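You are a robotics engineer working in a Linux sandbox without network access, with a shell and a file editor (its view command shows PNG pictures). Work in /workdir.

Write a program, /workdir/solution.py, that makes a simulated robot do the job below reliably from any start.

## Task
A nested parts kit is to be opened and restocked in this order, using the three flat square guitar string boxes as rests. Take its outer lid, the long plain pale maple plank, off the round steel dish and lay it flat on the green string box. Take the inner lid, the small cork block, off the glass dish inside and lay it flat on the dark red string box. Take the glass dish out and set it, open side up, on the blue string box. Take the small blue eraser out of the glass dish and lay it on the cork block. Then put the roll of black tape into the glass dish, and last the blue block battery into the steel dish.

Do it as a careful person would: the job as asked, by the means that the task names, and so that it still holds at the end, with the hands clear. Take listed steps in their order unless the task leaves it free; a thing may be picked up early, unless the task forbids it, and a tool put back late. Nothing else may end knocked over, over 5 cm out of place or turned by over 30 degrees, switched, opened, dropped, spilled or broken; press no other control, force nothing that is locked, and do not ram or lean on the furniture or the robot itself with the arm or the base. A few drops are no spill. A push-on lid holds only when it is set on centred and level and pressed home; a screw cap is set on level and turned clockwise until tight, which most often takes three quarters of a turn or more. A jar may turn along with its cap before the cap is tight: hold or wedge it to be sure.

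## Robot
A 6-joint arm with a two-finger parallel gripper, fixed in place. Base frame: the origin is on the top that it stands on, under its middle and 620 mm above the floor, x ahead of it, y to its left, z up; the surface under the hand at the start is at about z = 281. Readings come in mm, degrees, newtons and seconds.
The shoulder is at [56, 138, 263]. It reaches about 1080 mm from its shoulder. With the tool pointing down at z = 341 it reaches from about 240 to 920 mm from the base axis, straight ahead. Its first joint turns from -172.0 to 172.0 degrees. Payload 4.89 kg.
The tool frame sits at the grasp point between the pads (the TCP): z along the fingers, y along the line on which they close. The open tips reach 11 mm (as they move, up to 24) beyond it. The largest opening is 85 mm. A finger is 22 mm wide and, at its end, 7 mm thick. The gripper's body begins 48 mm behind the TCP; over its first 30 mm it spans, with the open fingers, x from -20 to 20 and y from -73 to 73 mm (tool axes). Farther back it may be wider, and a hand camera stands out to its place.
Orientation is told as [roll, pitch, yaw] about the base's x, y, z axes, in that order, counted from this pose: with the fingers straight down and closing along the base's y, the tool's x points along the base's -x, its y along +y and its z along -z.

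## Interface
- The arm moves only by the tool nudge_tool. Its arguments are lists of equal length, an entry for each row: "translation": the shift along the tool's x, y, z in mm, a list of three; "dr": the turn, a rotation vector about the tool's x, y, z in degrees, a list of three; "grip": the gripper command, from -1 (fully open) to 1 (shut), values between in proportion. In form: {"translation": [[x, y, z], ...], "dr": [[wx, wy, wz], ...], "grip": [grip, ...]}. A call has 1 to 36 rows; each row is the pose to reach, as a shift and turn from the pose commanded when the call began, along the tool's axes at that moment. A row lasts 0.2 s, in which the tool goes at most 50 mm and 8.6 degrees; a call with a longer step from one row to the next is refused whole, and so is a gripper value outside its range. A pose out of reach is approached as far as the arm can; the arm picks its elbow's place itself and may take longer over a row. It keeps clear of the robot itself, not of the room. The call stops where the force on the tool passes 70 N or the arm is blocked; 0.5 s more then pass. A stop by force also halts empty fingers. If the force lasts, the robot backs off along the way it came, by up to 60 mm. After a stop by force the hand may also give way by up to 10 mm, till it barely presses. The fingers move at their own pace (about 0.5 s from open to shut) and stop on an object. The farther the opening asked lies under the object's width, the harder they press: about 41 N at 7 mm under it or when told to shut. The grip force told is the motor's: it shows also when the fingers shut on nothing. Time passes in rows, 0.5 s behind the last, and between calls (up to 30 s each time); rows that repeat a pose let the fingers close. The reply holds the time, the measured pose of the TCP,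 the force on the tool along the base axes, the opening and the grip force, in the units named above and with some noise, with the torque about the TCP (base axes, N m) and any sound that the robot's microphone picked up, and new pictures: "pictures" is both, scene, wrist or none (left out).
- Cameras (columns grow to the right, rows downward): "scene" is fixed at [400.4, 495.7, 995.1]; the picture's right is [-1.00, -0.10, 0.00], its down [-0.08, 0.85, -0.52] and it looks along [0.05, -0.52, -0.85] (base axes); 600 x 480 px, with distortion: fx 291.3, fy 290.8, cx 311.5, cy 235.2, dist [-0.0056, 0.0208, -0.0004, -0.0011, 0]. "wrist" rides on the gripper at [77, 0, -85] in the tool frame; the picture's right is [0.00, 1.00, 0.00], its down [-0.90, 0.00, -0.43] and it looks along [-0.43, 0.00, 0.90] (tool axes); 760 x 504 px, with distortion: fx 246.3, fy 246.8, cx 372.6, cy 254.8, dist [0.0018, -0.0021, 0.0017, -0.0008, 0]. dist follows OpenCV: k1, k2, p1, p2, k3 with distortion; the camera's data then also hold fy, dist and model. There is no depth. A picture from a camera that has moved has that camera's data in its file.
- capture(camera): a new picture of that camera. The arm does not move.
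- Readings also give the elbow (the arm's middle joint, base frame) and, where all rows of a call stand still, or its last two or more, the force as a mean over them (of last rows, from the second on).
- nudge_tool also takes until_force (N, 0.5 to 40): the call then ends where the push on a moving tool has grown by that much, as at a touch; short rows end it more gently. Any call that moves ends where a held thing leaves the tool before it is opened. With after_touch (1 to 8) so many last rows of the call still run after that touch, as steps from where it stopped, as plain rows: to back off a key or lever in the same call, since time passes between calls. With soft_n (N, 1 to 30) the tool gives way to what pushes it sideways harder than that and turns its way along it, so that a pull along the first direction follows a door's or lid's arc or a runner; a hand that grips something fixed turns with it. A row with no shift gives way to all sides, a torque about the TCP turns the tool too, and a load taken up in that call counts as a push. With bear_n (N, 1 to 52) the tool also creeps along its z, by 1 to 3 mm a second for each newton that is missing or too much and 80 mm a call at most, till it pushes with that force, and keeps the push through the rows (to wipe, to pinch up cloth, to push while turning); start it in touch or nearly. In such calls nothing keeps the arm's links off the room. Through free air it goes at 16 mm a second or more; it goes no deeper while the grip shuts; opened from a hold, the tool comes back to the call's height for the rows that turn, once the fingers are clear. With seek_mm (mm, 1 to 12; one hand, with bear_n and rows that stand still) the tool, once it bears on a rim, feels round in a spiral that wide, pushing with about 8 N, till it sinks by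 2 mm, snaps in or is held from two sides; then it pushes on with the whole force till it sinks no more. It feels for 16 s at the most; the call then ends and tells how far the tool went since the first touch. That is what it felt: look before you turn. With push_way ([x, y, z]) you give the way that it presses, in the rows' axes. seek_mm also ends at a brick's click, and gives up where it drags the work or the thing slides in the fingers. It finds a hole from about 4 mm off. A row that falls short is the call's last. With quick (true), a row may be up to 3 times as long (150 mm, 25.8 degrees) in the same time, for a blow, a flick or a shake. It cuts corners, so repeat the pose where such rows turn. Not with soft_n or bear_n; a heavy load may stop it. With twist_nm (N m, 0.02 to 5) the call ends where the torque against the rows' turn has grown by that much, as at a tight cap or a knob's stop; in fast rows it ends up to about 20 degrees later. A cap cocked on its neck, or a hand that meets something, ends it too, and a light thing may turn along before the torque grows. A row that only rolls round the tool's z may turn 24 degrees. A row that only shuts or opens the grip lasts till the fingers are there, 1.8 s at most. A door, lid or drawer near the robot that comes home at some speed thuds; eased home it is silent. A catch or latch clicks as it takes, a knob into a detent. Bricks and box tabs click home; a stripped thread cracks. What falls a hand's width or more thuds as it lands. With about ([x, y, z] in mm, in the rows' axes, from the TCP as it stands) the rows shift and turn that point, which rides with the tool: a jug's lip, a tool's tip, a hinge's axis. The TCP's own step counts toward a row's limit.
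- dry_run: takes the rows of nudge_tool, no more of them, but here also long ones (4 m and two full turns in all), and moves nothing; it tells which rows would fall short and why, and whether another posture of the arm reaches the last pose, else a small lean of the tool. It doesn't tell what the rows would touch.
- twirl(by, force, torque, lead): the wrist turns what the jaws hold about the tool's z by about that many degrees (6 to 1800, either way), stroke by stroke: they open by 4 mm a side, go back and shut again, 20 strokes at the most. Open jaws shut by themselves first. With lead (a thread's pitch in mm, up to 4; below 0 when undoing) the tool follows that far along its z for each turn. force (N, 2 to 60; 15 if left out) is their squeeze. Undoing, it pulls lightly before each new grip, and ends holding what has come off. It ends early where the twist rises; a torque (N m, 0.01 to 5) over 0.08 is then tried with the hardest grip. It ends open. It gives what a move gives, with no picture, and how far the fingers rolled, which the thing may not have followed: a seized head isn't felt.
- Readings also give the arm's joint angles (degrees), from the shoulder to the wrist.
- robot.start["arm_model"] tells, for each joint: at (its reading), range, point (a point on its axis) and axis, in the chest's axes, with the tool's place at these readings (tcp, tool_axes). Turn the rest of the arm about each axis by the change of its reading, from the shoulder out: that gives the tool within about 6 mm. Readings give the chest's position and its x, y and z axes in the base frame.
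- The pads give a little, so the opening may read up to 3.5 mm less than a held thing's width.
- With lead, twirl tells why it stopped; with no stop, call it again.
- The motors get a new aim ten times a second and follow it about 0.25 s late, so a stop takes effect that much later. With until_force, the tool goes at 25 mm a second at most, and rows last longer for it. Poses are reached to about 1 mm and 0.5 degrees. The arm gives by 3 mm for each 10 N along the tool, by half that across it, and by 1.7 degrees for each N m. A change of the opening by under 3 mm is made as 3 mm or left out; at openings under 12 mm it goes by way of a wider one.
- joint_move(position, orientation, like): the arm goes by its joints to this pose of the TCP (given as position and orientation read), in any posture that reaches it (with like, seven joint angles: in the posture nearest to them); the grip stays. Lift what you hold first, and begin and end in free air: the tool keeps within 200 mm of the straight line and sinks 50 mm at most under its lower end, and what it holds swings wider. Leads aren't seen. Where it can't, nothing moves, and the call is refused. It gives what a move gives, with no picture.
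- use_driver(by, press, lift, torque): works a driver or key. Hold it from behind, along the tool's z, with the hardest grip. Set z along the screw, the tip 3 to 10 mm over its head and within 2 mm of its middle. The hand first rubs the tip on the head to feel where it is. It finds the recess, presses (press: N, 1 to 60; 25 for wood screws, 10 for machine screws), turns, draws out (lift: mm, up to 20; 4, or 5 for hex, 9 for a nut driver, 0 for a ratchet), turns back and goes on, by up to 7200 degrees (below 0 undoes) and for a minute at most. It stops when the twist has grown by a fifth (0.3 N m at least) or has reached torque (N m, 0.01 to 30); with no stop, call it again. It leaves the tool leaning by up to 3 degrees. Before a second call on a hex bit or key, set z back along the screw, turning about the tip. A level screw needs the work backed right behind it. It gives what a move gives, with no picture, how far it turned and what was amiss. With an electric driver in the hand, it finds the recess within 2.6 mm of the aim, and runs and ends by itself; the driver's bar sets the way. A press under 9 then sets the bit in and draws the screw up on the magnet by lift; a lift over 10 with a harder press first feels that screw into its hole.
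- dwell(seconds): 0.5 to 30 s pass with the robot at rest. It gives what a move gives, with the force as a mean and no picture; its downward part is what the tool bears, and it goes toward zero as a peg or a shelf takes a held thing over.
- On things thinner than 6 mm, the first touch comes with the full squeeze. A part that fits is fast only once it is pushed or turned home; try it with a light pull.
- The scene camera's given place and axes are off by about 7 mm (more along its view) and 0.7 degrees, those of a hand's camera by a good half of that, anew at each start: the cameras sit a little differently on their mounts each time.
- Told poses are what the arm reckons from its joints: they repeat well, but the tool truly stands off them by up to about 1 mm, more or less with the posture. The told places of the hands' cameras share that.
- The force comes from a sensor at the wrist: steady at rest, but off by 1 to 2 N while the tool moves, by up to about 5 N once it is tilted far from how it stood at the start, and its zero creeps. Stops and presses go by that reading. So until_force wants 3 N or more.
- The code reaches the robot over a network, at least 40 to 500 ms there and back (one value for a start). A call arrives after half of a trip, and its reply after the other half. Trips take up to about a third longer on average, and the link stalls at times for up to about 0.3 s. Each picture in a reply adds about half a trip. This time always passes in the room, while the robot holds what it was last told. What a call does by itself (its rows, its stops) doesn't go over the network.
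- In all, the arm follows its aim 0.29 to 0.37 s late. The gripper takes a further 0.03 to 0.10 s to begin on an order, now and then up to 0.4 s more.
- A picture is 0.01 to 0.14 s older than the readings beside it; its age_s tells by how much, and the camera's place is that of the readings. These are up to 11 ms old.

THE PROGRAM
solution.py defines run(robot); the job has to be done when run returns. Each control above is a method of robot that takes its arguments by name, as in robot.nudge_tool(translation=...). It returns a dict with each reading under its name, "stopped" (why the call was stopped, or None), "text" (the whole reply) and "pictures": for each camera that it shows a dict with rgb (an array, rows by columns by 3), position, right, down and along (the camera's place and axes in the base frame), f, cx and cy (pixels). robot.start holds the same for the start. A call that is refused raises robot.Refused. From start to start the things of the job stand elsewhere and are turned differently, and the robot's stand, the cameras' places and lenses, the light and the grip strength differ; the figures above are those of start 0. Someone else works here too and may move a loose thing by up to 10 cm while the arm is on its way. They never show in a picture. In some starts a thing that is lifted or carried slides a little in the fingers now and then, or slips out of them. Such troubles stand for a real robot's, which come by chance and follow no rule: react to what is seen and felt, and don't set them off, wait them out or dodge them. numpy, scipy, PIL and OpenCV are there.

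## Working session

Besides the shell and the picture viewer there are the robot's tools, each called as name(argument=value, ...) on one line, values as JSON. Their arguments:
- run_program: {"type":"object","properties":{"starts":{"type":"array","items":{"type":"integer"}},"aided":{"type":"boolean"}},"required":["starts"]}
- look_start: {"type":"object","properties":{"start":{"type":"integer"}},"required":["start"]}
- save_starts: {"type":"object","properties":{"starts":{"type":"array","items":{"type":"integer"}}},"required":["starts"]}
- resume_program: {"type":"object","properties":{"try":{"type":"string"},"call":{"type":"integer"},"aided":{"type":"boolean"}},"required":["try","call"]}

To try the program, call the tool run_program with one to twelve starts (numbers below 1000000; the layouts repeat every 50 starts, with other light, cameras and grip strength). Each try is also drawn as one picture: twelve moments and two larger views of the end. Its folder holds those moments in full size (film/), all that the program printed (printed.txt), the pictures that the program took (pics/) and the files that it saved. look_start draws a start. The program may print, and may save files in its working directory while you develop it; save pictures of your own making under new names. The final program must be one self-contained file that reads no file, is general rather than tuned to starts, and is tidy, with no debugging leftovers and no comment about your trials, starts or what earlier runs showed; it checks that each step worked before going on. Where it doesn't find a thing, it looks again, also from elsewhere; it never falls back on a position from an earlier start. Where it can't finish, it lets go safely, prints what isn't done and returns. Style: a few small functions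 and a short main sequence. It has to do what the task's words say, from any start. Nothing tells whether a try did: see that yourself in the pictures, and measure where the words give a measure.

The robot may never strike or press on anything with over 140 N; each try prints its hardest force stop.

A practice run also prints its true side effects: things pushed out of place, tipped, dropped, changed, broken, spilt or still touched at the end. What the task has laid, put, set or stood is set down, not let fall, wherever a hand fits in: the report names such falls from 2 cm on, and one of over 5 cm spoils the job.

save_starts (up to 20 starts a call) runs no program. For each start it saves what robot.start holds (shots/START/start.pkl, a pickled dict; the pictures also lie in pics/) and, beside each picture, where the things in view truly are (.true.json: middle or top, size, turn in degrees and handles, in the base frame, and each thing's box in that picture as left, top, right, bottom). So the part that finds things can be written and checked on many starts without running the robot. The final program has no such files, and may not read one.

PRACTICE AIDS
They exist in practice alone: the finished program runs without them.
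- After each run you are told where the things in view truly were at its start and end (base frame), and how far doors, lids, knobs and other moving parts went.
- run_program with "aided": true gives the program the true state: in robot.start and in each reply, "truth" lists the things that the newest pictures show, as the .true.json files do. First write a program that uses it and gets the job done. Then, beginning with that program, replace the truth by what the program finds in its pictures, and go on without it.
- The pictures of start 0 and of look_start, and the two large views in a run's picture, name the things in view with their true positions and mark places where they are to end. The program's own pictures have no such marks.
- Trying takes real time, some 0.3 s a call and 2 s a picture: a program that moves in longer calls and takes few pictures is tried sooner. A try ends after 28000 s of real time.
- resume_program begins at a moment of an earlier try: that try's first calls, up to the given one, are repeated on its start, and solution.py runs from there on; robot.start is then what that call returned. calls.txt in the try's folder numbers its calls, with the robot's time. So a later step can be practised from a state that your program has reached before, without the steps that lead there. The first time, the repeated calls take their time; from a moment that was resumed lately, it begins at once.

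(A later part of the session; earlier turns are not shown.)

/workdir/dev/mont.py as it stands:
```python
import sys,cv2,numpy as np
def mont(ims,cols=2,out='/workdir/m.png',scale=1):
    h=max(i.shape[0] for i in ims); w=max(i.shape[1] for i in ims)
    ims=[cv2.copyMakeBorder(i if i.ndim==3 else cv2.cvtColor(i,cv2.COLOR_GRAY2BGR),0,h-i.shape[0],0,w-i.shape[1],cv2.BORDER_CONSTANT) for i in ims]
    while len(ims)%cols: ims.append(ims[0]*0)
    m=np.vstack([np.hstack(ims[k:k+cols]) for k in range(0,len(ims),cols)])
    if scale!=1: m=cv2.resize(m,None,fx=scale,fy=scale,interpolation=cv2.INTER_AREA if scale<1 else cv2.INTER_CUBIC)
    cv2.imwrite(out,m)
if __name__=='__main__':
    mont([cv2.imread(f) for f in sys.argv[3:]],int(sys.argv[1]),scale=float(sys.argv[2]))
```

```bash
cd /workdir && cat src/d_find.py src/e_survey.py
```

```text
def likely_places(thing, maps, reach, count=3):
    """Copies of the thing at the places within reach where its top face stands out most."""
    step = np.clip(thing.size[1] / 16, 1.5, 2 if thing.bore else 4) * max(1, reach / 400)
    radius = np.hypot(*thing.size[:2]) / 2 + 10
    grid = level_grid(thing.top, reach + radius, step)
    seen = mean_seen([view.sample(grid, image) for view, image in maps])
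    seen = np.float32(np.dstack([seen.filled(0), ~np.ma.getmaskarray(seen)]))

    def mean_under(mask):
        total = cv2.filter2D(seen, -1, np.float32(mask))
        return total[..., 0] / np.maximum(total[..., 1], 0.3 * mask.sum())

    patch = level_grid(thing.top - UP, radius, step)
    period = 1 if thing.bore else 90 if thing.size[0] == thing.size[1] else 180
    yaws = np.arange(0, period, np.clip(900 / thing.size[0], 4, 15))
    gaps = [replace(thing, yaw=yaw).outside(patch) if thing.colour is is_grey
            else replace(thing, yaw=yaw).gap(patch) for yaw in yaws]
    scores = np.array([mean_under(gap < 0) - mean_under((gap > 1) & (gap < 9)) for gap in gaps])
    best = scores.max(0) - (apart(grid, thing.foot) > reach)
    for _ in range(count):
        peak = np.unravel_index(best.argmax(), best.shape)
        best[apart(grid, grid[peak]) < max(12, thing.size[1] / 4)] = -2
        yield replace(thing, foot=grid[peak] - thing.size[2] * UP,
                      yaw=yaws[scores[:, peak[0], peak[1]].argmax()])


def outline_contrast(thing, maps, poses):
    """For each pose: how sharply the thing's colour ends at its outline."""
    edges, axes = thing.edges(), tilted(poses[:, 3:])
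    points, first, second = (part @ axes.swapaxes(1, 2) for part in edges)
    points = points + poses[:, None, :3]
    pairs = [(-1, 3), (-1, -5.5)] if thing.colour is is_glass else [(-d, d) for d in (1, 2.2, 4)]
    total = count = outline = 0
    for view, image in maps:
        a, b = (((view.eye - points) * face).sum(-1, keepdims=True) for face in (first, second))
        outward = unit(np.sign(b) * (b * first - a * second) + 1e-9)
        top_only = thing.colour in (is_maple, is_cork, is_glass, is_grey)
        bounding = np.where(top_only, edges[2][:, 2] > 0, (a * b)[..., 0] < 0)
        outline = outline | bounding
        for inner, outer in pairs:
            contrast = (view.sample(points + inner * outward, image)
                        - view.sample(points + outer * outward, image))
            total = total + bounding * np.nan_to_num(contrast)
            count = count + bounding * np.isfinite(contrast)
    return total.sum(1) / (count.sum(1) + 1) * np.sqrt((count > 0).sum(1) / outline.sum(1))


def refine(thing, maps, askew=False):
    """A score, and the thing moved to where its outline fits best; unless askew, it stays level."""
    either, swing = (0, -1, 1), 140 / thing.size[0]
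    moves = lattice(either, either, *[either if askew else [0]] * 3, [0] if thing.bore else either)
    moves = np.c_[moves[:, :3] @ turn(-thing.yaw * UP), swing * moves[:, 3:]]
    pose = thing.pose
    for step in (4, 3, 3, 2, 2, 1.5, 1.5, 1, 1, 0.6, 0.4, 0.25):
        scores = outline_contrast(thing, maps, pose + step * moves)
        pose = pose + step * moves[scores.argmax()]
    return scores.max(), thing.at(pose)


def propped_poses(thing, prop, bench):
    """Sets of poses in which a thing leans on the prop's upper edge, from outside or inside."""
    edge, outward, face = (part @ prop.axes.T for part in prop.edges())
    edge, outward = edge[face[:, 2] > 0.5] + prop.foot, outward[face[:, 2] > 0.5]
    sides = [(edge, outward, bench)]
    if thing.size[0] < 2 * prop.bore:
        sides.append((edge - 3 * outward, -outward, prop.seat(thing)[2]))
    for (edge, away, ground), k in product(sides, [0] if thing.bore else [0, 1]):
        i, part, aside = lattice(range(len(edge)), np.linspace(0.5, 1, 11),
                                 [0] if thing.bore else span(0.4, 0.2)).T[..., None]
        edge, away, size = edge[i[:, 0].astype(int)], away[i[:, 0].astype(int)], thing.size[k]
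        slope = np.arcsin(np.clip((edge[:, 2:] - ground) / (part * size), 0, 0.97))
        hinge = np.cross(UP, away)
        foot = (edge + (part - 0.5) * size * (np.cos(slope) * away - np.sin(slope) * UP)
                + aside * thing.size[1 - k] * hinge)
        yield np.c_[foot, np.degrees(slope) * hinge[:, :2], bearing(away) + 90 * k]


def variants(thing, any_face):
    """The ways in which a small block may lie at its place; a larger thing has but one."""
    short, middle, long = sorted(thing.size)
    if long > 50:
        return [thing]
    sizes = [(long, middle, short), (long, short, middle), (middle, short, long)]
    return [replace(thing, size=size, yaw=thing.yaw + swing)
            for size in (sizes if any_face else [thing.size]) if size[2] < 4 * size[1]
            for swing in ((0, 45, 90, 135) if short > 10 else [0])]


# ---------------------------------------------------------------- the surroundings

def grain(view, grid, sigma):
    """The wood grain that a view shows on a plane, free of shading."""
    colour = view.sample(grid)
    pattern = blur(colour[..., 0] + 0.36 * colour[..., 1] + 0.3 * colour[..., 2], sigma)
    pattern[~(is_wood(*np.moveaxis(colour, 2, 0)) > 0.5)] = np.nan
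    return pattern - blur(pattern, 2 * sigma)


def colour_patches(view, grid, sigma):
    """Where a view shows flat, strongly coloured things on a plane."""
    green, blue, _ = np.moveaxis(view.sample(grid + np.float32(7 * UP)), 2, 0)
    return blur(ramp(abs(green), 0.1, 0.2) + ramp(abs(blue - 0.25), 0.6, 0.85), sigma)


def align(views, grid, patterns, noise):
    """The change of the camera's mount that best brings the views' patterns together."""
    terms = []
    for view, pattern in zip(views, patterns):
        ray = grid - np.float32(view.eye)
        dy, dx = np.gradient(pattern, grid[0, 1, 0] - grid[0, 0, 0])
        slope = np.dstack([dx, dy, -(dx * ray[..., 0] + dy * ray[..., 1]) / ray[..., 2]])[::2, ::2]
        lever = np.radians(np.cross(ray[::2, ::2], slope))
        terms.append(np.dstack([slope @ view.axes, lever @ view.axes, pattern[::2, ::2]]))
    usable = np.isfinite(terms).all(-1)
    terms = np.where(usable[..., None], terms, 0)
    terms -= usable[..., None] * terms.sum(0) / np.maximum(usable.sum(0), 1)[..., None]
    spread = ndimage.uniform_filter(terms[..., 6] ** 2, (1, 7, 7))[usable]
    terms = terms[usable] / (spread + np.median(spread) + noise)[:, None]
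    return np.linalg.lstsq(terms[:, :6], terms[:, 6], rcond=None)[0]


def calibrate(views, centre, mount):
    """The correction of the camera's mount with which all views agree on the bench's pattern."""
    grid = level_grid(centre, 330, 2.0)
    coarse = [(colour_patches, sigma, 0.02) for sigma in (6, 5, 5, 4, 3, 3, 2, 2)]
    fine = [(grain, sigma, 1e-8) for sigma in (2, 2, 2, 1.5, 1.5, 1, 1, 1, 1, 1)]
    for pattern, sigma, noise in coarse + fine:
        mount = mount + 1.3 * align(views, grid, [pattern(v, grid, sigma) for v in views], noise)
        for view in views:
            view.remount(mount)
    for view in views:
        view.develop()
    return mount


def find_back_board(views, centre):
    """The upright plane on whose grain the views agree best: (normal, offset), with
    point @ normal - offset as the distance in front of it."""
    grid = level_grid(centre, 600, 3.0)
    patterns = []
    for view in views:
        green = blur(view.colour[..., 0], 1)
        green[~(view.likeness(is_wood) > 0.5)] = np.nan
        patterns.append(np.clip(green - blur(green, 5), -0.02, 0.02))
    votes = np.zeros(grid.shape[:2])
    for height in range(40, 220, 3):
        seen = np.nan_to_num([v.sample(grid + np.float32(height * UP), p)
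                              for v, p in zip(views, patterns)])
        votes += seen.sum(0) ** 2 - (seen ** 2).sum(0)
    lines = []
    for angle in np.arange(0, 180, 0.5):
        bins = np.rint((grid - centre) @ heading(angle)).astype(int).ravel() + 900
        total = ndimage.gaussian_filter1d(np.bincount(bins, votes.ravel()), 3)
        lines.append((total.max(), angle, total.argmax() - 900))
    _, angle, distance = max(lines)
    normal = heading(angle + 180 * (distance > 0))
    return normal, centre @ normal - abs(distance)


def find_bench_end(views, origin, along, normal):
    """How far along the bench's wood begins, seen from the origin."""
    ahead, aside = np.meshgrid(np.arange(100, 420), np.arange(-60, 200, 4))
    grid = origin + ahead[..., None] * along + aside[..., None] * normal
    wood = mean_seen([view.sample(grid, view.likeness(is_wood)) for view in views]).filled(0)
    return origin @ along + ahead[0, ndimage.gaussian_filter1d(wood.mean(0), 5, order=1).argmax()]


def agreement(views, grid):
    """For each view: how well its fine detail on a plane matches that of the others."""
    seen = []
    for view in views:
        detail = view.sample(grid) * np.float32([2, 1, 1])
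        detail -= blur(detail, 1.5)
        seen.append(detail / np.sqrt(blur(np.nansum(detail ** 2, -1), 1.5) + 2e-4)[..., None])
    count, seen = np.isfinite(seen).sum(0)[..., 0], np.nan_to_num(seen)
    total = seen.sum(0)
    return [blur((detail * (total - detail)).sum(-1) / (count + 0.5), 1.5) for detail in seen]


def height_map(views, grid, levels):
    """The heights of what stands on the grid, by a sweep of level planes through the views."""
    shape, step = grid.shape[:2], grid[0, 1, 0] - grid[0, 0, 0]
    eyes = [(view.eye - grid[0, 0]) / [step, step, 1] for view in views]
    best = np.zeros((len(views),) + shape, np.float32)
    level = np.zeros(best.shape, np.uint8)
    for k, height in enumerate(levels):
        for i, score in enumerate(agreement(views, grid + np.float32(height * UP))):
            part = height / eyes[i][2]
            along_rays = np.c_[(1 - part) * np.eye(2), part * eyes[i][:2]]
            score = cv2.warpAffine(score, cv2.invertAffineTransform(along_rays), shape)
            level[i][score > best[i]] = k
            best[i] = np.maximum(best[i], score + 0.1 * (k == 0))
    votes = np.zeros((len(levels),) + shape, np.uint8)
    for i, eye in enumerate(eyes):
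        y, x = np.nonzero(best[i] > 0.22)
        part = levels[level[i, y, x]] / eye[2]
        cells = np.rint([y + part * (eye[1] - y), x + part * (eye[0] - x)]).astype(int)
        hits = np.zeros_like(votes)
        hits[(level[i, y, x], *cells.clip(0, shape[0] - 1))] = 1
        votes += ndimage.maximum_filter1d(hits, 2, 0)
    return ((votes >= 4) * levels[:, None, None]).max(0)


class Room:
    """What is known of the bench, its back board, the clutter and the kit."""
    LEVELS = np.arange(0, 121, 3)
    CELL = 2.5

    def __init__(self):
        self.kit = Kit()
        self.bench = NOMINAL_BENCH
        self.normal, self.offset = UP, -np.inf
        self.along, self.end = heading(0), 1000.0
        self.leeway = 40.0
        self.grid = self.bare = self.heights = self.distances = None

    def off_board(self, points):
        return points @ self.normal - self.offset

    def on_bench(self, point):
        return point * LEVEL + self.bench * UP

    def map_clutter(self, views, centre):
        self.grid = level_grid(centre, 480, self.CELL)
        self.heights = height_map(views, self.grid, self.LEVELS) * (self.off_board(self.grid) > 14)
        wood = [view.sample(self.grid, view.likeness(is_wood)) for view in views]
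        self.bare = blur(mean_seen(wood).filled(0), 1.5) > 0.65
        self.unclutter(self.kit.known())

    def unclutter(self, things):
        """Takes the kit's things, and mere specks, out of the clutter."""
        for thing in things:
            low = self.heights < thing.top[2] - self.bench + 10
            self.heights[thing.outside(self.grid) < 11 * low] = 0
        patches, _ = ndimage.label(self.heights > 6, np.ones((3, 3)))
        self.heights[(np.bincount(patches.ravel()) < 8)[patches] | (patches == 0)] = 0
        self.distances = np.array([
            cv2.distanceTransform(np.uint8(self.heights <= level), cv2.DIST_L2, 5).clip(0, 99)
            for level in self.LEVELS]) * self.CELL

    def gap(self, points, but=(), board=True):
        """The level distance from each point to the nearest obstacle that reaches up to it."""
        gap = np.where(points[..., 2] > self.bench, self.off_board(points) if board else 99.0, 0)
        if self.distances is not None:
            x, y, z = np.moveaxis((points - self.grid[0, 0]) / [self.CELL, self.CELL, 3], -1, 0)
            gap = np.minimum(gap, ndimage.map_coordinates(self.distances, [z, y, x], order=0,
                                                          mode="nearest"))
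        for thing in self.kit.known(but):
            low = points[..., 2] < thing.top[2]
            gap[low] = np.minimum(gap[low], thing.gap(points[low]))
        return gap

    def support(self, thing):
        """The height at which a thing rests at its place. Boxes and steel dish stay below."""
        seats = [other.seat(thing)[2] for other in self.kit.known([thing])
                 if thing.bite and other.size[0] > 60 and other.foot[2] < self.bench + 45
                 and other.outside(thing.foot) < 0]
        return max(seats + [self.bench])

    def match(self, thing, views, reach, but=()):
        """A score, and a copy of the thing where the views show it best within that reach."""
        hiding = [other.hull() for other in self.kit.known([thing, self.kit.glass, *but])
                  if other.foot[2] > thing.top[2] - 1 or other.colour is thing.colour]
        maps = [(view, view.likeness(thing.colour, hiding)) for view in views]
        fits = []
        level = replace(thing, tilt=(0, 0))
        for guess in [level, *likely_places(level, maps, reach)]:
            ray = np.mean([view.eye for view in views], 0) - guess.foot
            for variant in variants(guess, len(views) == 2):
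                if self.grid is not None:
                    height = self.support(variant)
                    rise = height - guess.foot[2] + (variant.size[2] - guess.size[2]) / 2
                    variant.foot = (guess.foot + rise * ray / ray[2]) * LEVEL + height * UP
                score, seen = refine(variant, maps)
                if seen.size == thing.size and not (thing.dropped or thing.failed_grasps):
                    score *= 1.1 + 0.3 * (apart(seen.foot, thing.foot) < 8)
                fits.append((score, seen))
        leaning = [thing] if any(thing.tilt) else []
        if thing.dropped and len(views) > 1:
            leaning += [best_of(fits)[1], *self.propped_places(thing, maps, reach)]
        for guess in leaning:
            score, seen = refine(guess, maps, askew=len(views) > 1)
            fits.append((score * (0.85 if len(views) > 1 else 1.3), seen))
        return best_of(fits)

    def propped_places(self, thing, maps, reach):
        """Copies of the thing where the views best show it leaning on another."""
        fits = []
        for prop in self.kit.known([thing]):
            for poses in propped_poses(thing, prop, self.bench):
                poses = poses[apart(poses, thing.foot) < reach]
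                if len(poses) and prop.top[2] > self.bench + 15:
                    fits += zip(outline_contrast(thing, maps, poses), poses)
        for _ in range(6):
            if fits:
                pose = best_of(fits)[1]
                fits = [fit for fit in fits if length(fit[1] - pose) > 15]
                yield thing.at(pose)

    def spot(self, thing, views, reach=130, around=None, doubt=1.0):
        """Updates a thing's place from the views, if they show it."""
        guess = thing if around is None else replace(thing, foot=around)
        score, seen = self.match(guess, views, reach)
        if score < doubt * thing.contrast:
            return False
        vars(thing).update(vars(seen))
        return True

    def track_stack(self, thing, views):
        """Where the box or dish under a thing has been moved, moves its load along."""
        for base in self.kit.known([thing]):
            load = [other for other in self.kit.known([base]) if base.outside(other.foot) < 0]
            if base.bite or thing not in load:
                continue
            score, seen = best_of(self.match(base, views, 130, but) for but in ((), load))
            if score > base.contrast and apart(seen.foot, base.foot) > 10:
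                for other in load + [base]:
                    other.foot = other.foot + seen.foot - base.foot
```

```bash
cd /workdir && cat src/h_act.py
```

```text
# ---------------------------------------------------------------- looking

def look_at(arm, point, distance, yaw=None, other_eye=None):
    yaw = bearing(arm.axes[:, 1]) - 90 if yaw is None else yaw
    pose = plan_look(arm.room, point, distance, yaw, other_eye)
    return arm.look_from(pose.tcp, pose.axes) if pose.price < np.inf else arm.look()


def standoff(thing):
    return 80 + 0.45 * thing.size[0]


def look_around(arm, centre):
    """Pictures of the bench from high above the centre, each time from other places."""
    facing, change = turn(bearing(centre - SHOULDER) * UP), next(arm.outlooks)
    stations = [(-190, 70, 310, 0), (-190, -80, 310, 0), (-70, -80, 280, 0),
                (-90, -20, 270, -70), (-90, 20, 270, 70), (-40, 90, 270, 0)]
    return [arm.look_from(centre + facing @ place, facing @ turn(yaw * UP) @ FINGERS_DOWN)
            for *place, yaw in stations + change * np.array([1, 0, 1, 1])]


def look_along_board(arm, centre):
    """Pictures of the strip of bench between the centre and the back board."""
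    normal, along = arm.room.normal, arm.room.along
    corner = centre - arm.room.off_board(centre) * normal
    stations = np.arange(-230, 400, 100)
    return [look_at(arm, corner + station * along + out * normal, 200, bearing(normal) + yaw)
            for out, yaw, way in ((250, 60, 1), (110, 120, -1)) for station in stations[::way]]


def search(arm, thing):
    """Looks for a thing all over the bench."""
    centre = arm.room.on_bench(arm.room.kit.steel.foot)
    views = look_around(arm, centre) + look_along_board(arm, centre)
    if not arm.room.spot(thing, views, 620, around=centre):
        raise Setback(f"the {thing.name} was not found")


def locate(arm, thing):
    """Finds a thing from close by; where it is not seen, from farther off and then anywhere."""
    misses = 0
    for _ in range(7):
        if thing.foot is None or misses == 3:
            search(arm, thing)
            misses = 0
        place, distance = thing.top, standoff(thing) + 55 * misses
        yaw = bearing(place - SHOULDER) + 75 * (-1) ** misses if misses else None
        views = [look_at(arm, place, distance, yaw)]
        views.append(look_at(arm, place, distance, other_eye=views[0].eye))
        arm.room.track_stack(thing, views)
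        misses = 0 if arm.room.spot(thing, views, 130 + 50 * misses) else misses + 1
        if not misses and apart(place, thing.foot) < 35:
            return views
    raise Setback(f"the {thing.name} was not seen clearly")


def find_kit(arm):
    """Roughly where the kit stands: between the green and the red box. Until both are seen,
    the hand only turns about, above the bench and high up."""
    room, home = arm.room, arm.tcp
    boxes = [room.kit.green, room.kit.red]
    view = View(arm.robot.capture(camera="scene")["pictures"]["scene"])
    for yaw in (0, -60, 60, -120, 120, 0, None):
        middle = view.eye + view.axes[:, 2] * (room.bench - view.eye[2]) / view.axes[2, 2]
        found = [box.foot for box in boxes
                 if box.foot is not None or room.spot(box, [view], 650, middle, doubt=1.7)]
        if len(found) == 2:
            return np.mean(found, 0)
        if yaw is not None:
            place = np.mean([home, home, *found], 0) * LEVEL + home[2] * UP
            view = arm.look_from(place, turn((bearing(place - SHOULDER) + yaw) * UP) @ FINGERS_DOWN)
    raise Setback("the string boxes were not found")


def feel_bench(arm):
    """Takes the bench's height from a touch on the plank, which tops the closed kit."""
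    room, kit = arm.room, arm.room.kit
    arm.travel(kit.plank.top + 70 * UP, turn(bearing(kit.plank.top - SHOULDER) * UP) @ FINGERS_DOWN)
    arm.set_fingers(20)
    touched = arm.touch(-62 * UP)
    stack = kit.steel.floor + sum(thing.size[2] for thing in (kit.glass, kit.cork, kit.plank))
    bench = arm.tcp[2] - fingertip(arm.width) - stack - 0.6
    arm.shift(60 * UP)
    arm.set_fingers(WIDE_OPEN)
    if not touched:
        raise Setback("the maple plank was not felt where it was seen")
    room.bench = bench
    kit.plank.foot[2] = bench + stack - kit.plank.size[2]


def survey(arm):
    """Calibrates the hand camera and finds the bench, its back board, the kit and the clutter."""
    arm.room, arm.mount = Room(), np.zeros(6)
    room, kit = arm.room, arm.room.kit
    centre = find_kit(arm)
    views = look_around(arm, centre)
    arm.mount = calibrate(views, centre, arm.mount)
    if not room.spot(kit.plank, views, 260, around=centre + 50 * UP):
        raise Setback("the maple plank was not found")
    feel_bench(arm)
    centre = room.on_bench(kit.plank.foot)
    arm.mount = calibrate(views, centre, arm.mount)
    room.normal, room.offset = find_back_board(views, centre)
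    outward = (centre - SHOULDER) * LEVEL
    room.along = unit(outward - outward @ room.normal * room.normal)
    room.end = find_bench_end(views, room.on_bench(SHOULDER), room.along, room.normal)
    views += look_along_board(arm, centre)
    arm.mount = calibrate(views, centre, arm.mount)
    room.spot(kit.plank, views)
    if not room.spot(kit.steel, views, around=centre):
        raise Setback("the steel dish was not found")
    for thing in (kit.green, kit.red, kit.blue, kit.tape, kit.battery):
        room.spot(thing, views, 560, around=centre)
    for thing, under in ((kit.glass, kit.steel), (kit.cork, kit.glass)):
        thing.foot, thing.yaw = under.seat(thing), kit.plank.yaw
    room.map_clutter(views, centre - 120 * room.normal + 80 * room.along)
    return True


# ---------------------------------------------------------------- handling

def withdraw(arm):
    """Draws the hand back along its fingers, gently at first, and opens it."""
    clear = arm.attainable(arm.tcp - RETREAT * arm.axes[:, 2], arm.axes)
    arm.touch(-25 * arm.axes[:, 2], force=8)
    arm.follow([clear], pace=20)
    arm.set_fingers(WIDE_OPEN)


def approach(arm, grasp):
    """Brings the hand before a thing and looks whether it is still there; against glare,
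    also from aside."""
    thing = grasp.hold.thing
    before, hover = thing.foot, grasp.tcp - standoff(thing) * grasp.axes[:, 2]
    view = arm.look_from(hover, grasp.axes)
    seen = arm.room.spot(thing, [view])
    if not seen:
        aside = look_at(arm, thing.top, standoff(thing), other_eye=view.eye)
        seen = arm.room.spot(thing, [view, aside])
        arm.travel(hover, grasp.axes)
    if not seen or apart(before, thing.foot) > 8:
        raise Setback(f"the {thing.name} has moved")


def pick(arm, grasp):
    """Takes hold of a thing and lifts it a little."""
    hold, thing, ahead = grasp.hold, grasp.hold.thing, grasp.axes[:, 2]
    approach(arm, grasp)
    thing.failed_grasps += (grasp.axes,)
    arm.set_fingers(hold.opening)
    arm.follow([(grasp.tcp - 45 * ahead, grasp.axes)])
    beyond = 3 * (thing.size[2] < 10)
    if arm.touch(grasp.tcp + beyond * ahead - arm.tcp):
        if arm.tcp[2] > grasp.tcp[2] + min(4, thing.size[2] / 2):
            withdraw(arm)
            raise Setback(f"the fingers met something on their way to the {thing.name}")
        arm.shift(1.2 * UP)
    arm.set_fingers(0)
    if not 0.6 * hold.width < arm.width < hold.opening - 6:
        arm.set_fingers(hold.opening)
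        withdraw(arm)
        raise Setback(f"the fingers missed the {thing.name}")
    arm.hold = hold
    thing.failed_grasps, thing.tilt, thing.dropped = (), (0, 0), False
    arm.follow([arm.attainable(arm.tcp + 15 * UP, arm.axes)], pace=5)


def glance(arm, target, yaw):
    """Looks past the load, turned to that yaw, at the thing on which it is to go."""
    hold = arm.hold
    axes = turn(yaw * UP) @ hold.axes.T
    for side, back in ((0, 0), (70, 55), (-70, 55), (0, 125)):
        if hold.thing is arm.room.kit.plank:
            aside = heading(yaw + 90)
            way = (aside * np.sign(aside @ arm.room.normal) * (135 + back) + side * heading(yaw)
                   + (50 + back) * UP)
        else:
            way = -axes @ (75, side, 35 + 0.4 * target.size[0] + back)
        if arm.room.spot(target, [arm.look_from(target.top + way, axes)]):
            return
    raise Setback(f"the {target.name} was not found")


def let_go(arm):
    opening, arm.hold = arm.hold.parting, None
    arm.set_fingers(opening)
    withdraw(arm)


def set_down(arm, target):
    """Lowers the load onto the target until it bears, and lets go."""
    room, hold, thing = arm.room, arm.hold, arm.hold.thing
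    for looked in (False, True):
        plan = plan_set_down(room, hold, resting_places(room, thing, target, target.size[1] / 4))
        if plan.price == np.inf:
            raise Setback(f"there is no room for the {thing.name} on the {target.name}")
        if target.colour and not looked:
            glance(arm, target, plan.thing.yaw)
    arm.travel(plan.tcp, plan.axes)
    touched = arm.touch(plan.tcp - 25 * UP - arm.tcp)
    if not touched or target.colour and arm.tcp[2] > plan.tcp[2] + thing.bite + 4:
        arm.shift(25 * UP)
        raise Setback(f"the {thing.name} did not come to rest on the {target.name}")
    let_go(arm)
    thing.foot, thing.yaw = plan.thing.foot, plan.thing.yaw


def slide(arm, thing, way):
    """Draws a flat thing along under the fingertips."""
    tcp, axes, cost = leaning_poses(thing.top + 12 * UP, [fingertip(20) * UP], bearing(way))
    price, i = cheapest(arm.room, tcp, axes, cost, hand_points(20, 20), [thing])
    if price == np.inf:
        raise Setback(f"the {thing.name} is out of reach")
    arm.travel(tcp[i] - 80 * axes[i, :, 2], axes[i])
    arm.set_fingers(20)
    if arm.touch(tcp[i] - arm.tcp) or arm.touch(-16 * UP):
        pressed = arm.tcp - 1.5 * UP
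        arm.follow([(pressed, arm.axes), arm.attainable(pressed + way, arm.axes)], pace=4)
    withdraw(arm)


def draw_off_wall(arm, thing, dish):
    """Draws a flat thing off a dish's wall: the fingers close, one with its tip on the thing,
    the other outside the opposite wall."""
    locate(arm, dish)
    way = (thing.foot - dish.foot) * LEVEL
    wide = length(way) + dish.size[0] / 2 - 2
    tips = thing.top - (6 + wide / 2) * unit(way)
    either = [turn((bearing(way) + side) * UP) @ FINGERS_DOWN for side in (-90, 90)]
    arm.travel(tips + 80 * UP, min(either, key=lambda axes: abs(spin(tips, axes))))
    arm.set_fingers(wide)
    if arm.touch(-70 * UP) and arm.tcp[2] - fingertip(wide) < tips[2] + 4:
        tips = arm.tcp - (fingertip(wide) + 1.5) * UP
        for opening in wide - np.arange(0, 25, 4):
            arm.opening = float(opening)
            drawn = (wide - opening) / 2 * unit(way)
            arm.follow([(tips - drawn + fingertip(opening) * UP, arm.axes)])
    withdraw(arm)
    locate(arm, dish)


def move(arm, thing, target):
    """Moves a thing onto a target; by way of the bare bench if no one grasp will do.
    What the fingers cannot get around, they first draw out."""
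    room, kit = arm.room, arm.room.kit
    room.unclutter([thing])
    grasp, plan = plan_move(room, thing, target)
    if plan.price == np.inf:
        target = free_patch(room, thing)
        grasp, plan = plan_move(room, thing, target)
    if plan.price < np.inf:
        pick(arm, grasp)
        set_down(arm, target)
    elif thing is kit.eraser and kit.glass.outside(thing.foot) < 0:
        draw_off_wall(arm, thing, kit.glass)
    elif thing.dropped and thing in (kit.plank, kit.cork):
        slide(arm, thing, way_out(room, thing))
    else:
        raise Setback(f"the {thing.name} is out of reach")


def make_room(arm):
    """Where the plank has no room on the green box, sets a small thing aside or draws the
    box out a little, within its leeway. Tells whether it did."""
    room, kit = arm.room, arm.room.kit
    locate(arm, kit.green)
    direct = plan_move(room, kit.plank, kit.green)[1]
    if direct.price < 55:
        return False
    for but, bother in (((), 15), ((kit.tape, kit.battery), 25)):
        plan = plan_move(room, kit.plank, kit.green, room.leeway, but)[1]
        if plan.price - 0.5 * room.leeway + bother < min(direct.price, 100):
            break
    else:
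        return False
    for thing in but:
        if thing.foot is not None and plan.thing.outside(thing.hull()).min() < 12:
            locate(arm, thing)
            move(arm, thing, free_patch(room, thing))
            return True
    before, way = kit.green.foot, (plan.thing.foot - kit.green.foot) * LEVEL
    if min(length(way), room.leeway) < 8:
        return False
    slide(arm, kit.green, way * min(1, room.leeway / length(way)))
    locate(arm, kit.green)
    room.leeway = max(0, room.leeway - max(10, apart(before, kit.green.foot)))
    return True


# ---------------------------------------------------------------- the job

def insist(arm, action, *things, attempts=14):
    """Repeats an action until it reports success, and tells whether it did."""
    for _ in range(attempts):
        try:
            if action(arm, *things):
                return True
        except (Setback, arm.robot.Refused) as setback:
            print(f"Setback: {setback}.")
    return False


def work_at(arm, thing, target):
    """Looks whether the thing rests on its target; if not, makes one move toward that.
    What has fallen there is taken up again and set down."""
    room, kit = arm.room, arm.room.kit
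    if arm.hold:
        set_down(arm, free_patch(room, arm.hold.thing))
        locate(arm, target)
    elif arm.opening < WIDE_OPEN:
        withdraw(arm)
    if thing is kit.eraser and thing.foot is None:
        thing.foot = kit.glass.seat(thing)
    views = locate(arm, thing)
    if target.foot is None or apart(thing.foot, target.foot) < 60 and not room.spot(target, views):
        locate(arm, target)
    if thing.rests_on(target) and (thing.failed_grasps or not thing.dropped):
        return True
    if thing is not kit.plank or not make_room(arm):
        move(arm, thing, target)
    return False


def stand_clear(arm):
    """Puts down what the hand still holds, on the bare bench if it can, and raises the hand."""
    try:
        if arm.hold:
            set_down(arm, free_patch(arm.room, arm.hold.thing))
    finally:
        if arm.hold:
            arm.touch(-250 * UP)
            let_go(arm)
    return arm.follow([arm.attainable(arm.room.on_bench(arm.tcp) + 260 * UP, arm.axes)])


def run(robot):
    arm = Arm(robot)
    surveyed = insist(arm, survey, attempts=3)
    undone = steps = arm.room.kit.steps()
    if surveyed:
        undone = list(dropwhile(lambda step: insist(arm, work_at, *step), steps))
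    if not undone:
        undone = [step for step in steps[:-1] if not insist(arm, work_at, *step, attempts=4)]
    insist(arm, stand_clear, attempts=2)
    for thing, target in undone:
        print(f"Not done: the {thing.name} was not seen to rest on the {target.name}.")
```

```bash
cd /workdir && python3 dev/mont.py 3 0.66 runs/033_start74/v001.png runs/033_start74/v003.png runs/033_start74/v005.png runs/033_start74/v007.png runs/033_start74/v009.png runs/033_start74/v011.png; cat dev/hook.py; cat dev/data.py; cat dev/ev.py
```

```text
# ======================= dev hook
import pickle as _pk, time as _tm, traceback as _tb, copy as _cp
_NAMES={'maple plank':'maple blank','cork block':'cork sanding block','glass dish':'glass dish','eraser':'blue fret eraser','tape':'black insulating tape','battery':'block battery','steel dish':'steel parts dish','green box':'green string box','red box':'red string box','blue box':'blue string box'}
_T={}; _SP=[]; _ST={'call':0,'pic':0,'clock':0}; _LOG=open('dev.txt','w',buffering=1); _VW={}
np.set_printoptions(precision=1,suppress=True,linewidth=200)
def wrap(angle, period=360): return (angle + period / 2) % period - period / 2
def _log(*a): print('[%d]'%_ST['call'],*a,file=_LOG)
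class _Proxy:
    def __init__(s,r): s.r=r; s.start=r.start; s.Refused=r.Refused; s.take(r.start)
    def take(s,rep):
        tr=rep.get('truth')
        for t in (tr['things'] if isinstance(tr,dict) else tr or []): _T[t['name']]=t
        _ST['clock']=rep.get('clock',_ST['clock'])
        return rep
    def nudge_tool(s,**k):
        _ST['call']+=1; rep=s.take(s.r.nudge_tool(**k))
        if rep['stopped'] or 'until_force' in k or len(k['grip'])==3 or 'hear' in rep['text'] or 'sound' in rep['text']:
            _log('   nudge',len(k['grip']),k.get('until_force',''),rep['position'],rep['orientation'],'F',rep['contact_force'],'w',rep['gripper_width'],(rep['stopped'] or '')[:110],{a:b for a,b in rep.items() if 'sound' in a or 'hear' in a} or '')
        return rep
    def capture(s,**k):
        _ST['call']+=1; rep=s.take(s.r.capture(**k))
        for p in rep['pictures'].values():
            p['id']=_ST['call']; cv2.imwrite('v%03d.png'%p['id'],p['rgb'][:,:,::-1])
        return rep
_vinit=View.__init__
def _vi(s,picture,mount=np.zeros(6),hiding=()):
    _vinit(s,picture,mount,hiding)
    if 'id' in picture: _VW[picture['id']]=({k:v for k,v in picture.items() if k!='rgb'},[np.float32(h) for h in hiding],_cp.deepcopy(_T))
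View.__init__=_vi
def _state(kit): return {k:(t.size,None if t.foot is None else t.foot.copy(),t.yaw) for k,t in vars(kit).items()}
_bf=Room.match
def _mt(*a,**k):
    r=_bf(*a,**k); _ST['fit']=r; return r
Room.match=_mt
_spot=Room.spot
def _sp(room,thing,views,reach=130,around=None,**kw):
    st=_state(room.kit); ok=_spot(room,thing,views,reach,around,**kw); t=_T.get(_NAMES[thing.name]); sc,raw=_ST['fit']
    _SP.append(dict(name=thing.name,state=st,views=[v.picture.get('id') for v in views],reach=reach,around=around,truth=t,mount=_ST['arm'].mount,bench=room.bench,call=_ST['call']))
    e=''
    if t and thing.foot is None: e='BAD'
    elif t:
        tf=np.array([*t['centre'][:2],t['foot_top_z'][0]]); e='err %s yaw %.0f tilt %s'%(thing.foot-tf,0 if thing.bore else wrap(thing.yaw-t['yaw'],90 if thing.size[0]==thing.size[1] else 180),t['tilt'])
        if apart(thing.foot,tf)>4 or not ok or abs(thing.foot[2]-tf[2])>3: e+=' BAD'
    _log('spot',thing.name,len(views),ok,'%.2f'%sc,thing.foot,'%.0f'%thing.yaw,thing.size,e)
    if _TRUTH and t and 'BAD' in e:
        thing.foot=tf; thing.yaw=t['yaw']; thing.size=st[[k for k,x in vars(room.kit).items() if x is thing][0]][0]; return True
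    return ok
Room.spot=_sp
def _wrap(name,show):
    f=globals()[name]
    def g(*a,**k):
        t=_tm.time()
        try: r=f(*a,**k)
        except Setback as e:
            _log(name,'SETBACK',e); raise
        _log(name,show(a,r),'(%.1fs)'%(_tm.time()-t)); return r
    globals()[name]=g
def _pl(p): return 'none' if p.tcp is None else '%.0f %s lean %.0f spin %.0f %s'%(p.price,p.tcp,np.degrees(np.arccos(min(1,-p.axes[2,2]))),spin(p.tcp,p.axes),'' if p.thing is None else '-> %s %.0f'%(p.thing.foot,p.thing.yaw))
_wrap('plan_move',lambda a,r:'%s>%s %s: %s | %s'%(a[1].name,a[2].name,[len(x) if isinstance(x,tuple) else x for x in a[3:]],_pl(r[0]),_pl(r[1])))
_wrap('calibrate',lambda a,r:r); _wrap('find_back_board',lambda a,r:'%.1f %.1f'%(bearing(r[0]),a[1]@r[0]-r[1])); _wrap('feel_bench',lambda a,r:a[0].room.bench)
for _n in ('pick','set_down','slide','survey'): _wrap(_n,lambda a,r:'done')
_wrap('work_at',lambda a,r:'%s %s'%(a[1].name,r)); _wrap('find_bench_end',lambda a,r:r)
_ai=Arm.__init__
def _ain(s,*a): _ST['arm']=s; _ai(s,*a)
Arm.__init__=_ain
_run=run
def run(robot):
    t=_tm.time()
    try: _run(_Proxy(robot))
    except Exception: print(_tb.format_exc()[-400:])
    r=_ST['arm'].room
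    _pk.dump(dict(spots=_SP,views=_VW,room=(r.bench,r.normal,r.offset,r.grid,r.heights),end=_state(r.kit)),open('dev.pkl','wb'))
    _log('end clock',_ST['clock'],'real %.0f'%(_tm.time()-t))
import pickle,glob,os,sys,time,numpy as np,cv2,types,warnings
sys.path.insert(0,'/workdir/dev')
from mont import mont
np.set_printoptions(precision=1,suppress=True,linewidth=200)
S=types.ModuleType('S'); sys.modules['S']=S
exec(compile(''.join(open(f).read() for f in sorted(glob.glob('/workdir/src/*.py'))),'sol','exec'),S.__dict__)
S.wrap=lambda angle, period=360: (angle + period / 2) % period - period / 2
def Rof(rep): return S.Rotation.from_euler('xyz',rep['orientation'],degrees=True).as_matrix()@S.FINGERS_DOWN
def survey(d,mount=np.zeros(6)):
    L=pickle.load(open(f'{d}/log.pkl','rb')); T=pickle.load(open(f'{d}/truth.pkl','rb'))
    return [S.View(x['pictures']['wrist'],mount,[c@Rof(x).T+x['position'] for c in S.hand_outlines(x['gripper_width'])]) for x in L[1:]],T
def show(v): 
    im=v.picture['rgb'][:,:,::-1].copy(); k=np.isnan(v.colour[...,0]); im[k]=im[k]//2+np.uint8([100,0,0]); return im
from data import *
import collections,copy
from multiprocessing import Pool
def expose(im):
    g=os.environ.get('GAIN')
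    return np.uint8(np.clip(im*np.float32(eval(g)),0,255)) if g else im
def load(d):
    D=pickle.load(open(d+'/dev.pkl','rb')); C={}
    def view(k,mount):
        if k not in C:
            p,h,T=D['views'][k]; C[k]=S.View(dict(p,rgb=expose(cv2.imread(f'{d}/v{k:03d}.png')[:,:,::-1])),mount,h)
        C[k].remount(mount); return C[k]
    return D,view
def setup(D,s):
    room=S.Room(); room.bench=s['bench']; room.grid=None if s['state']['glass'][1] is None else 1
    for k,(size,foot,yaw) in s['state'].items():
        t=getattr(room.kit,k); t.foot=None if foot is None else foot.copy(); t.yaw=yaw
        if max(size)<50 and 48 not in size: t.size=size
    th=[t for t in vars(room.kit).values() if t.name==s['name']][0]
    if s.get('around') is not None: th.foot=s['around']
    return room,th
def work(d):
    D,view=load(d); out=[]; M=pickle.load(open('/workdir/dev/mounts.pkl','rb')).get(d)
    for s in D['spots']:
        if not s['truth'] or (NAME and not any(n in s['name'] for n in NAME.split(','))) or None in s['views'] or not D['views'][s['views'][0]][1]: continue
        room,th=setup(D,s); t=s['truth']; tf=np.array([*t['centre'][:2],t['foot_top_z'][0]])
        vs=[view(k,s['mount'] if M is None else M) for k in s['views']]; t0=time.time()
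        sc,f=room.match(th,vs,s['reach']); e=f.foot-tf
        ey=0 if th.bore else S.wrap(f.yaw-t['yaw'],90 if th.size[0]==th.size[1] else 180)
        t1=time.time()-t0; fs=0
        if os.environ.get('FP') and len(vs)<3:
            tr=S.replace(th,foot=tf,yaw=t['yaw']); h=tr.hull(); h=h.mean(0)+1.15*(h-h.mean(0)); ws=[copy.copy(v) for v in vs]
            for w in ws: w.colour=w.hide(w.colour.copy(),[h])
            fs=room.match(th,ws,230)[0]
        out.append((d[-11:],s['call'],th.name,min(len(vs),3),sc,e,ey,f.size,t['tilt'],t1,fs))
    return out
NAME=sys.argv[1].strip('-') if len(sys.argv)>1 else ''
if __name__=='__main__':
    cv2.setNumThreads(1)
    ds=sorted(sum([glob.glob('/workdir/runs/'+a+'*') for a in sys.argv[2:]],[]))
    with Pool(2) as p: R=sum(p.map(work,ds,1),[])
    G=collections.defaultdict(list)
    for r in R:
        if np.hypot(*r[5][:2])>4 or abs(r[5][2])>3 or abs(r[6])>10: print('BAD',*r[:4],'%.2f'%r[4],r[5],'%.0f'%r[6],*r[7:9])
        else: G[r[2:4]].append(r)
    for k,g in sorted(G.items()):
        sc=[r[4] for r in g]; lo=g[int(np.argmin(sc))]; e=[np.hypot(*r[5][:2]) for r in g]
        print('%-12s %d n%-3d score min %.2f (%s %d) med %.2f  err mean %.1f max %.1f yaw %.1f  t %.1f FP %.2f'%(*k,len(g),min(sc),*lo[:2],np.median(sc),np.mean(e),max(e),max(abs(r[6]) for r in g),np.mean([r[9] for r in g]),max(r[10] for r in g)))
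```

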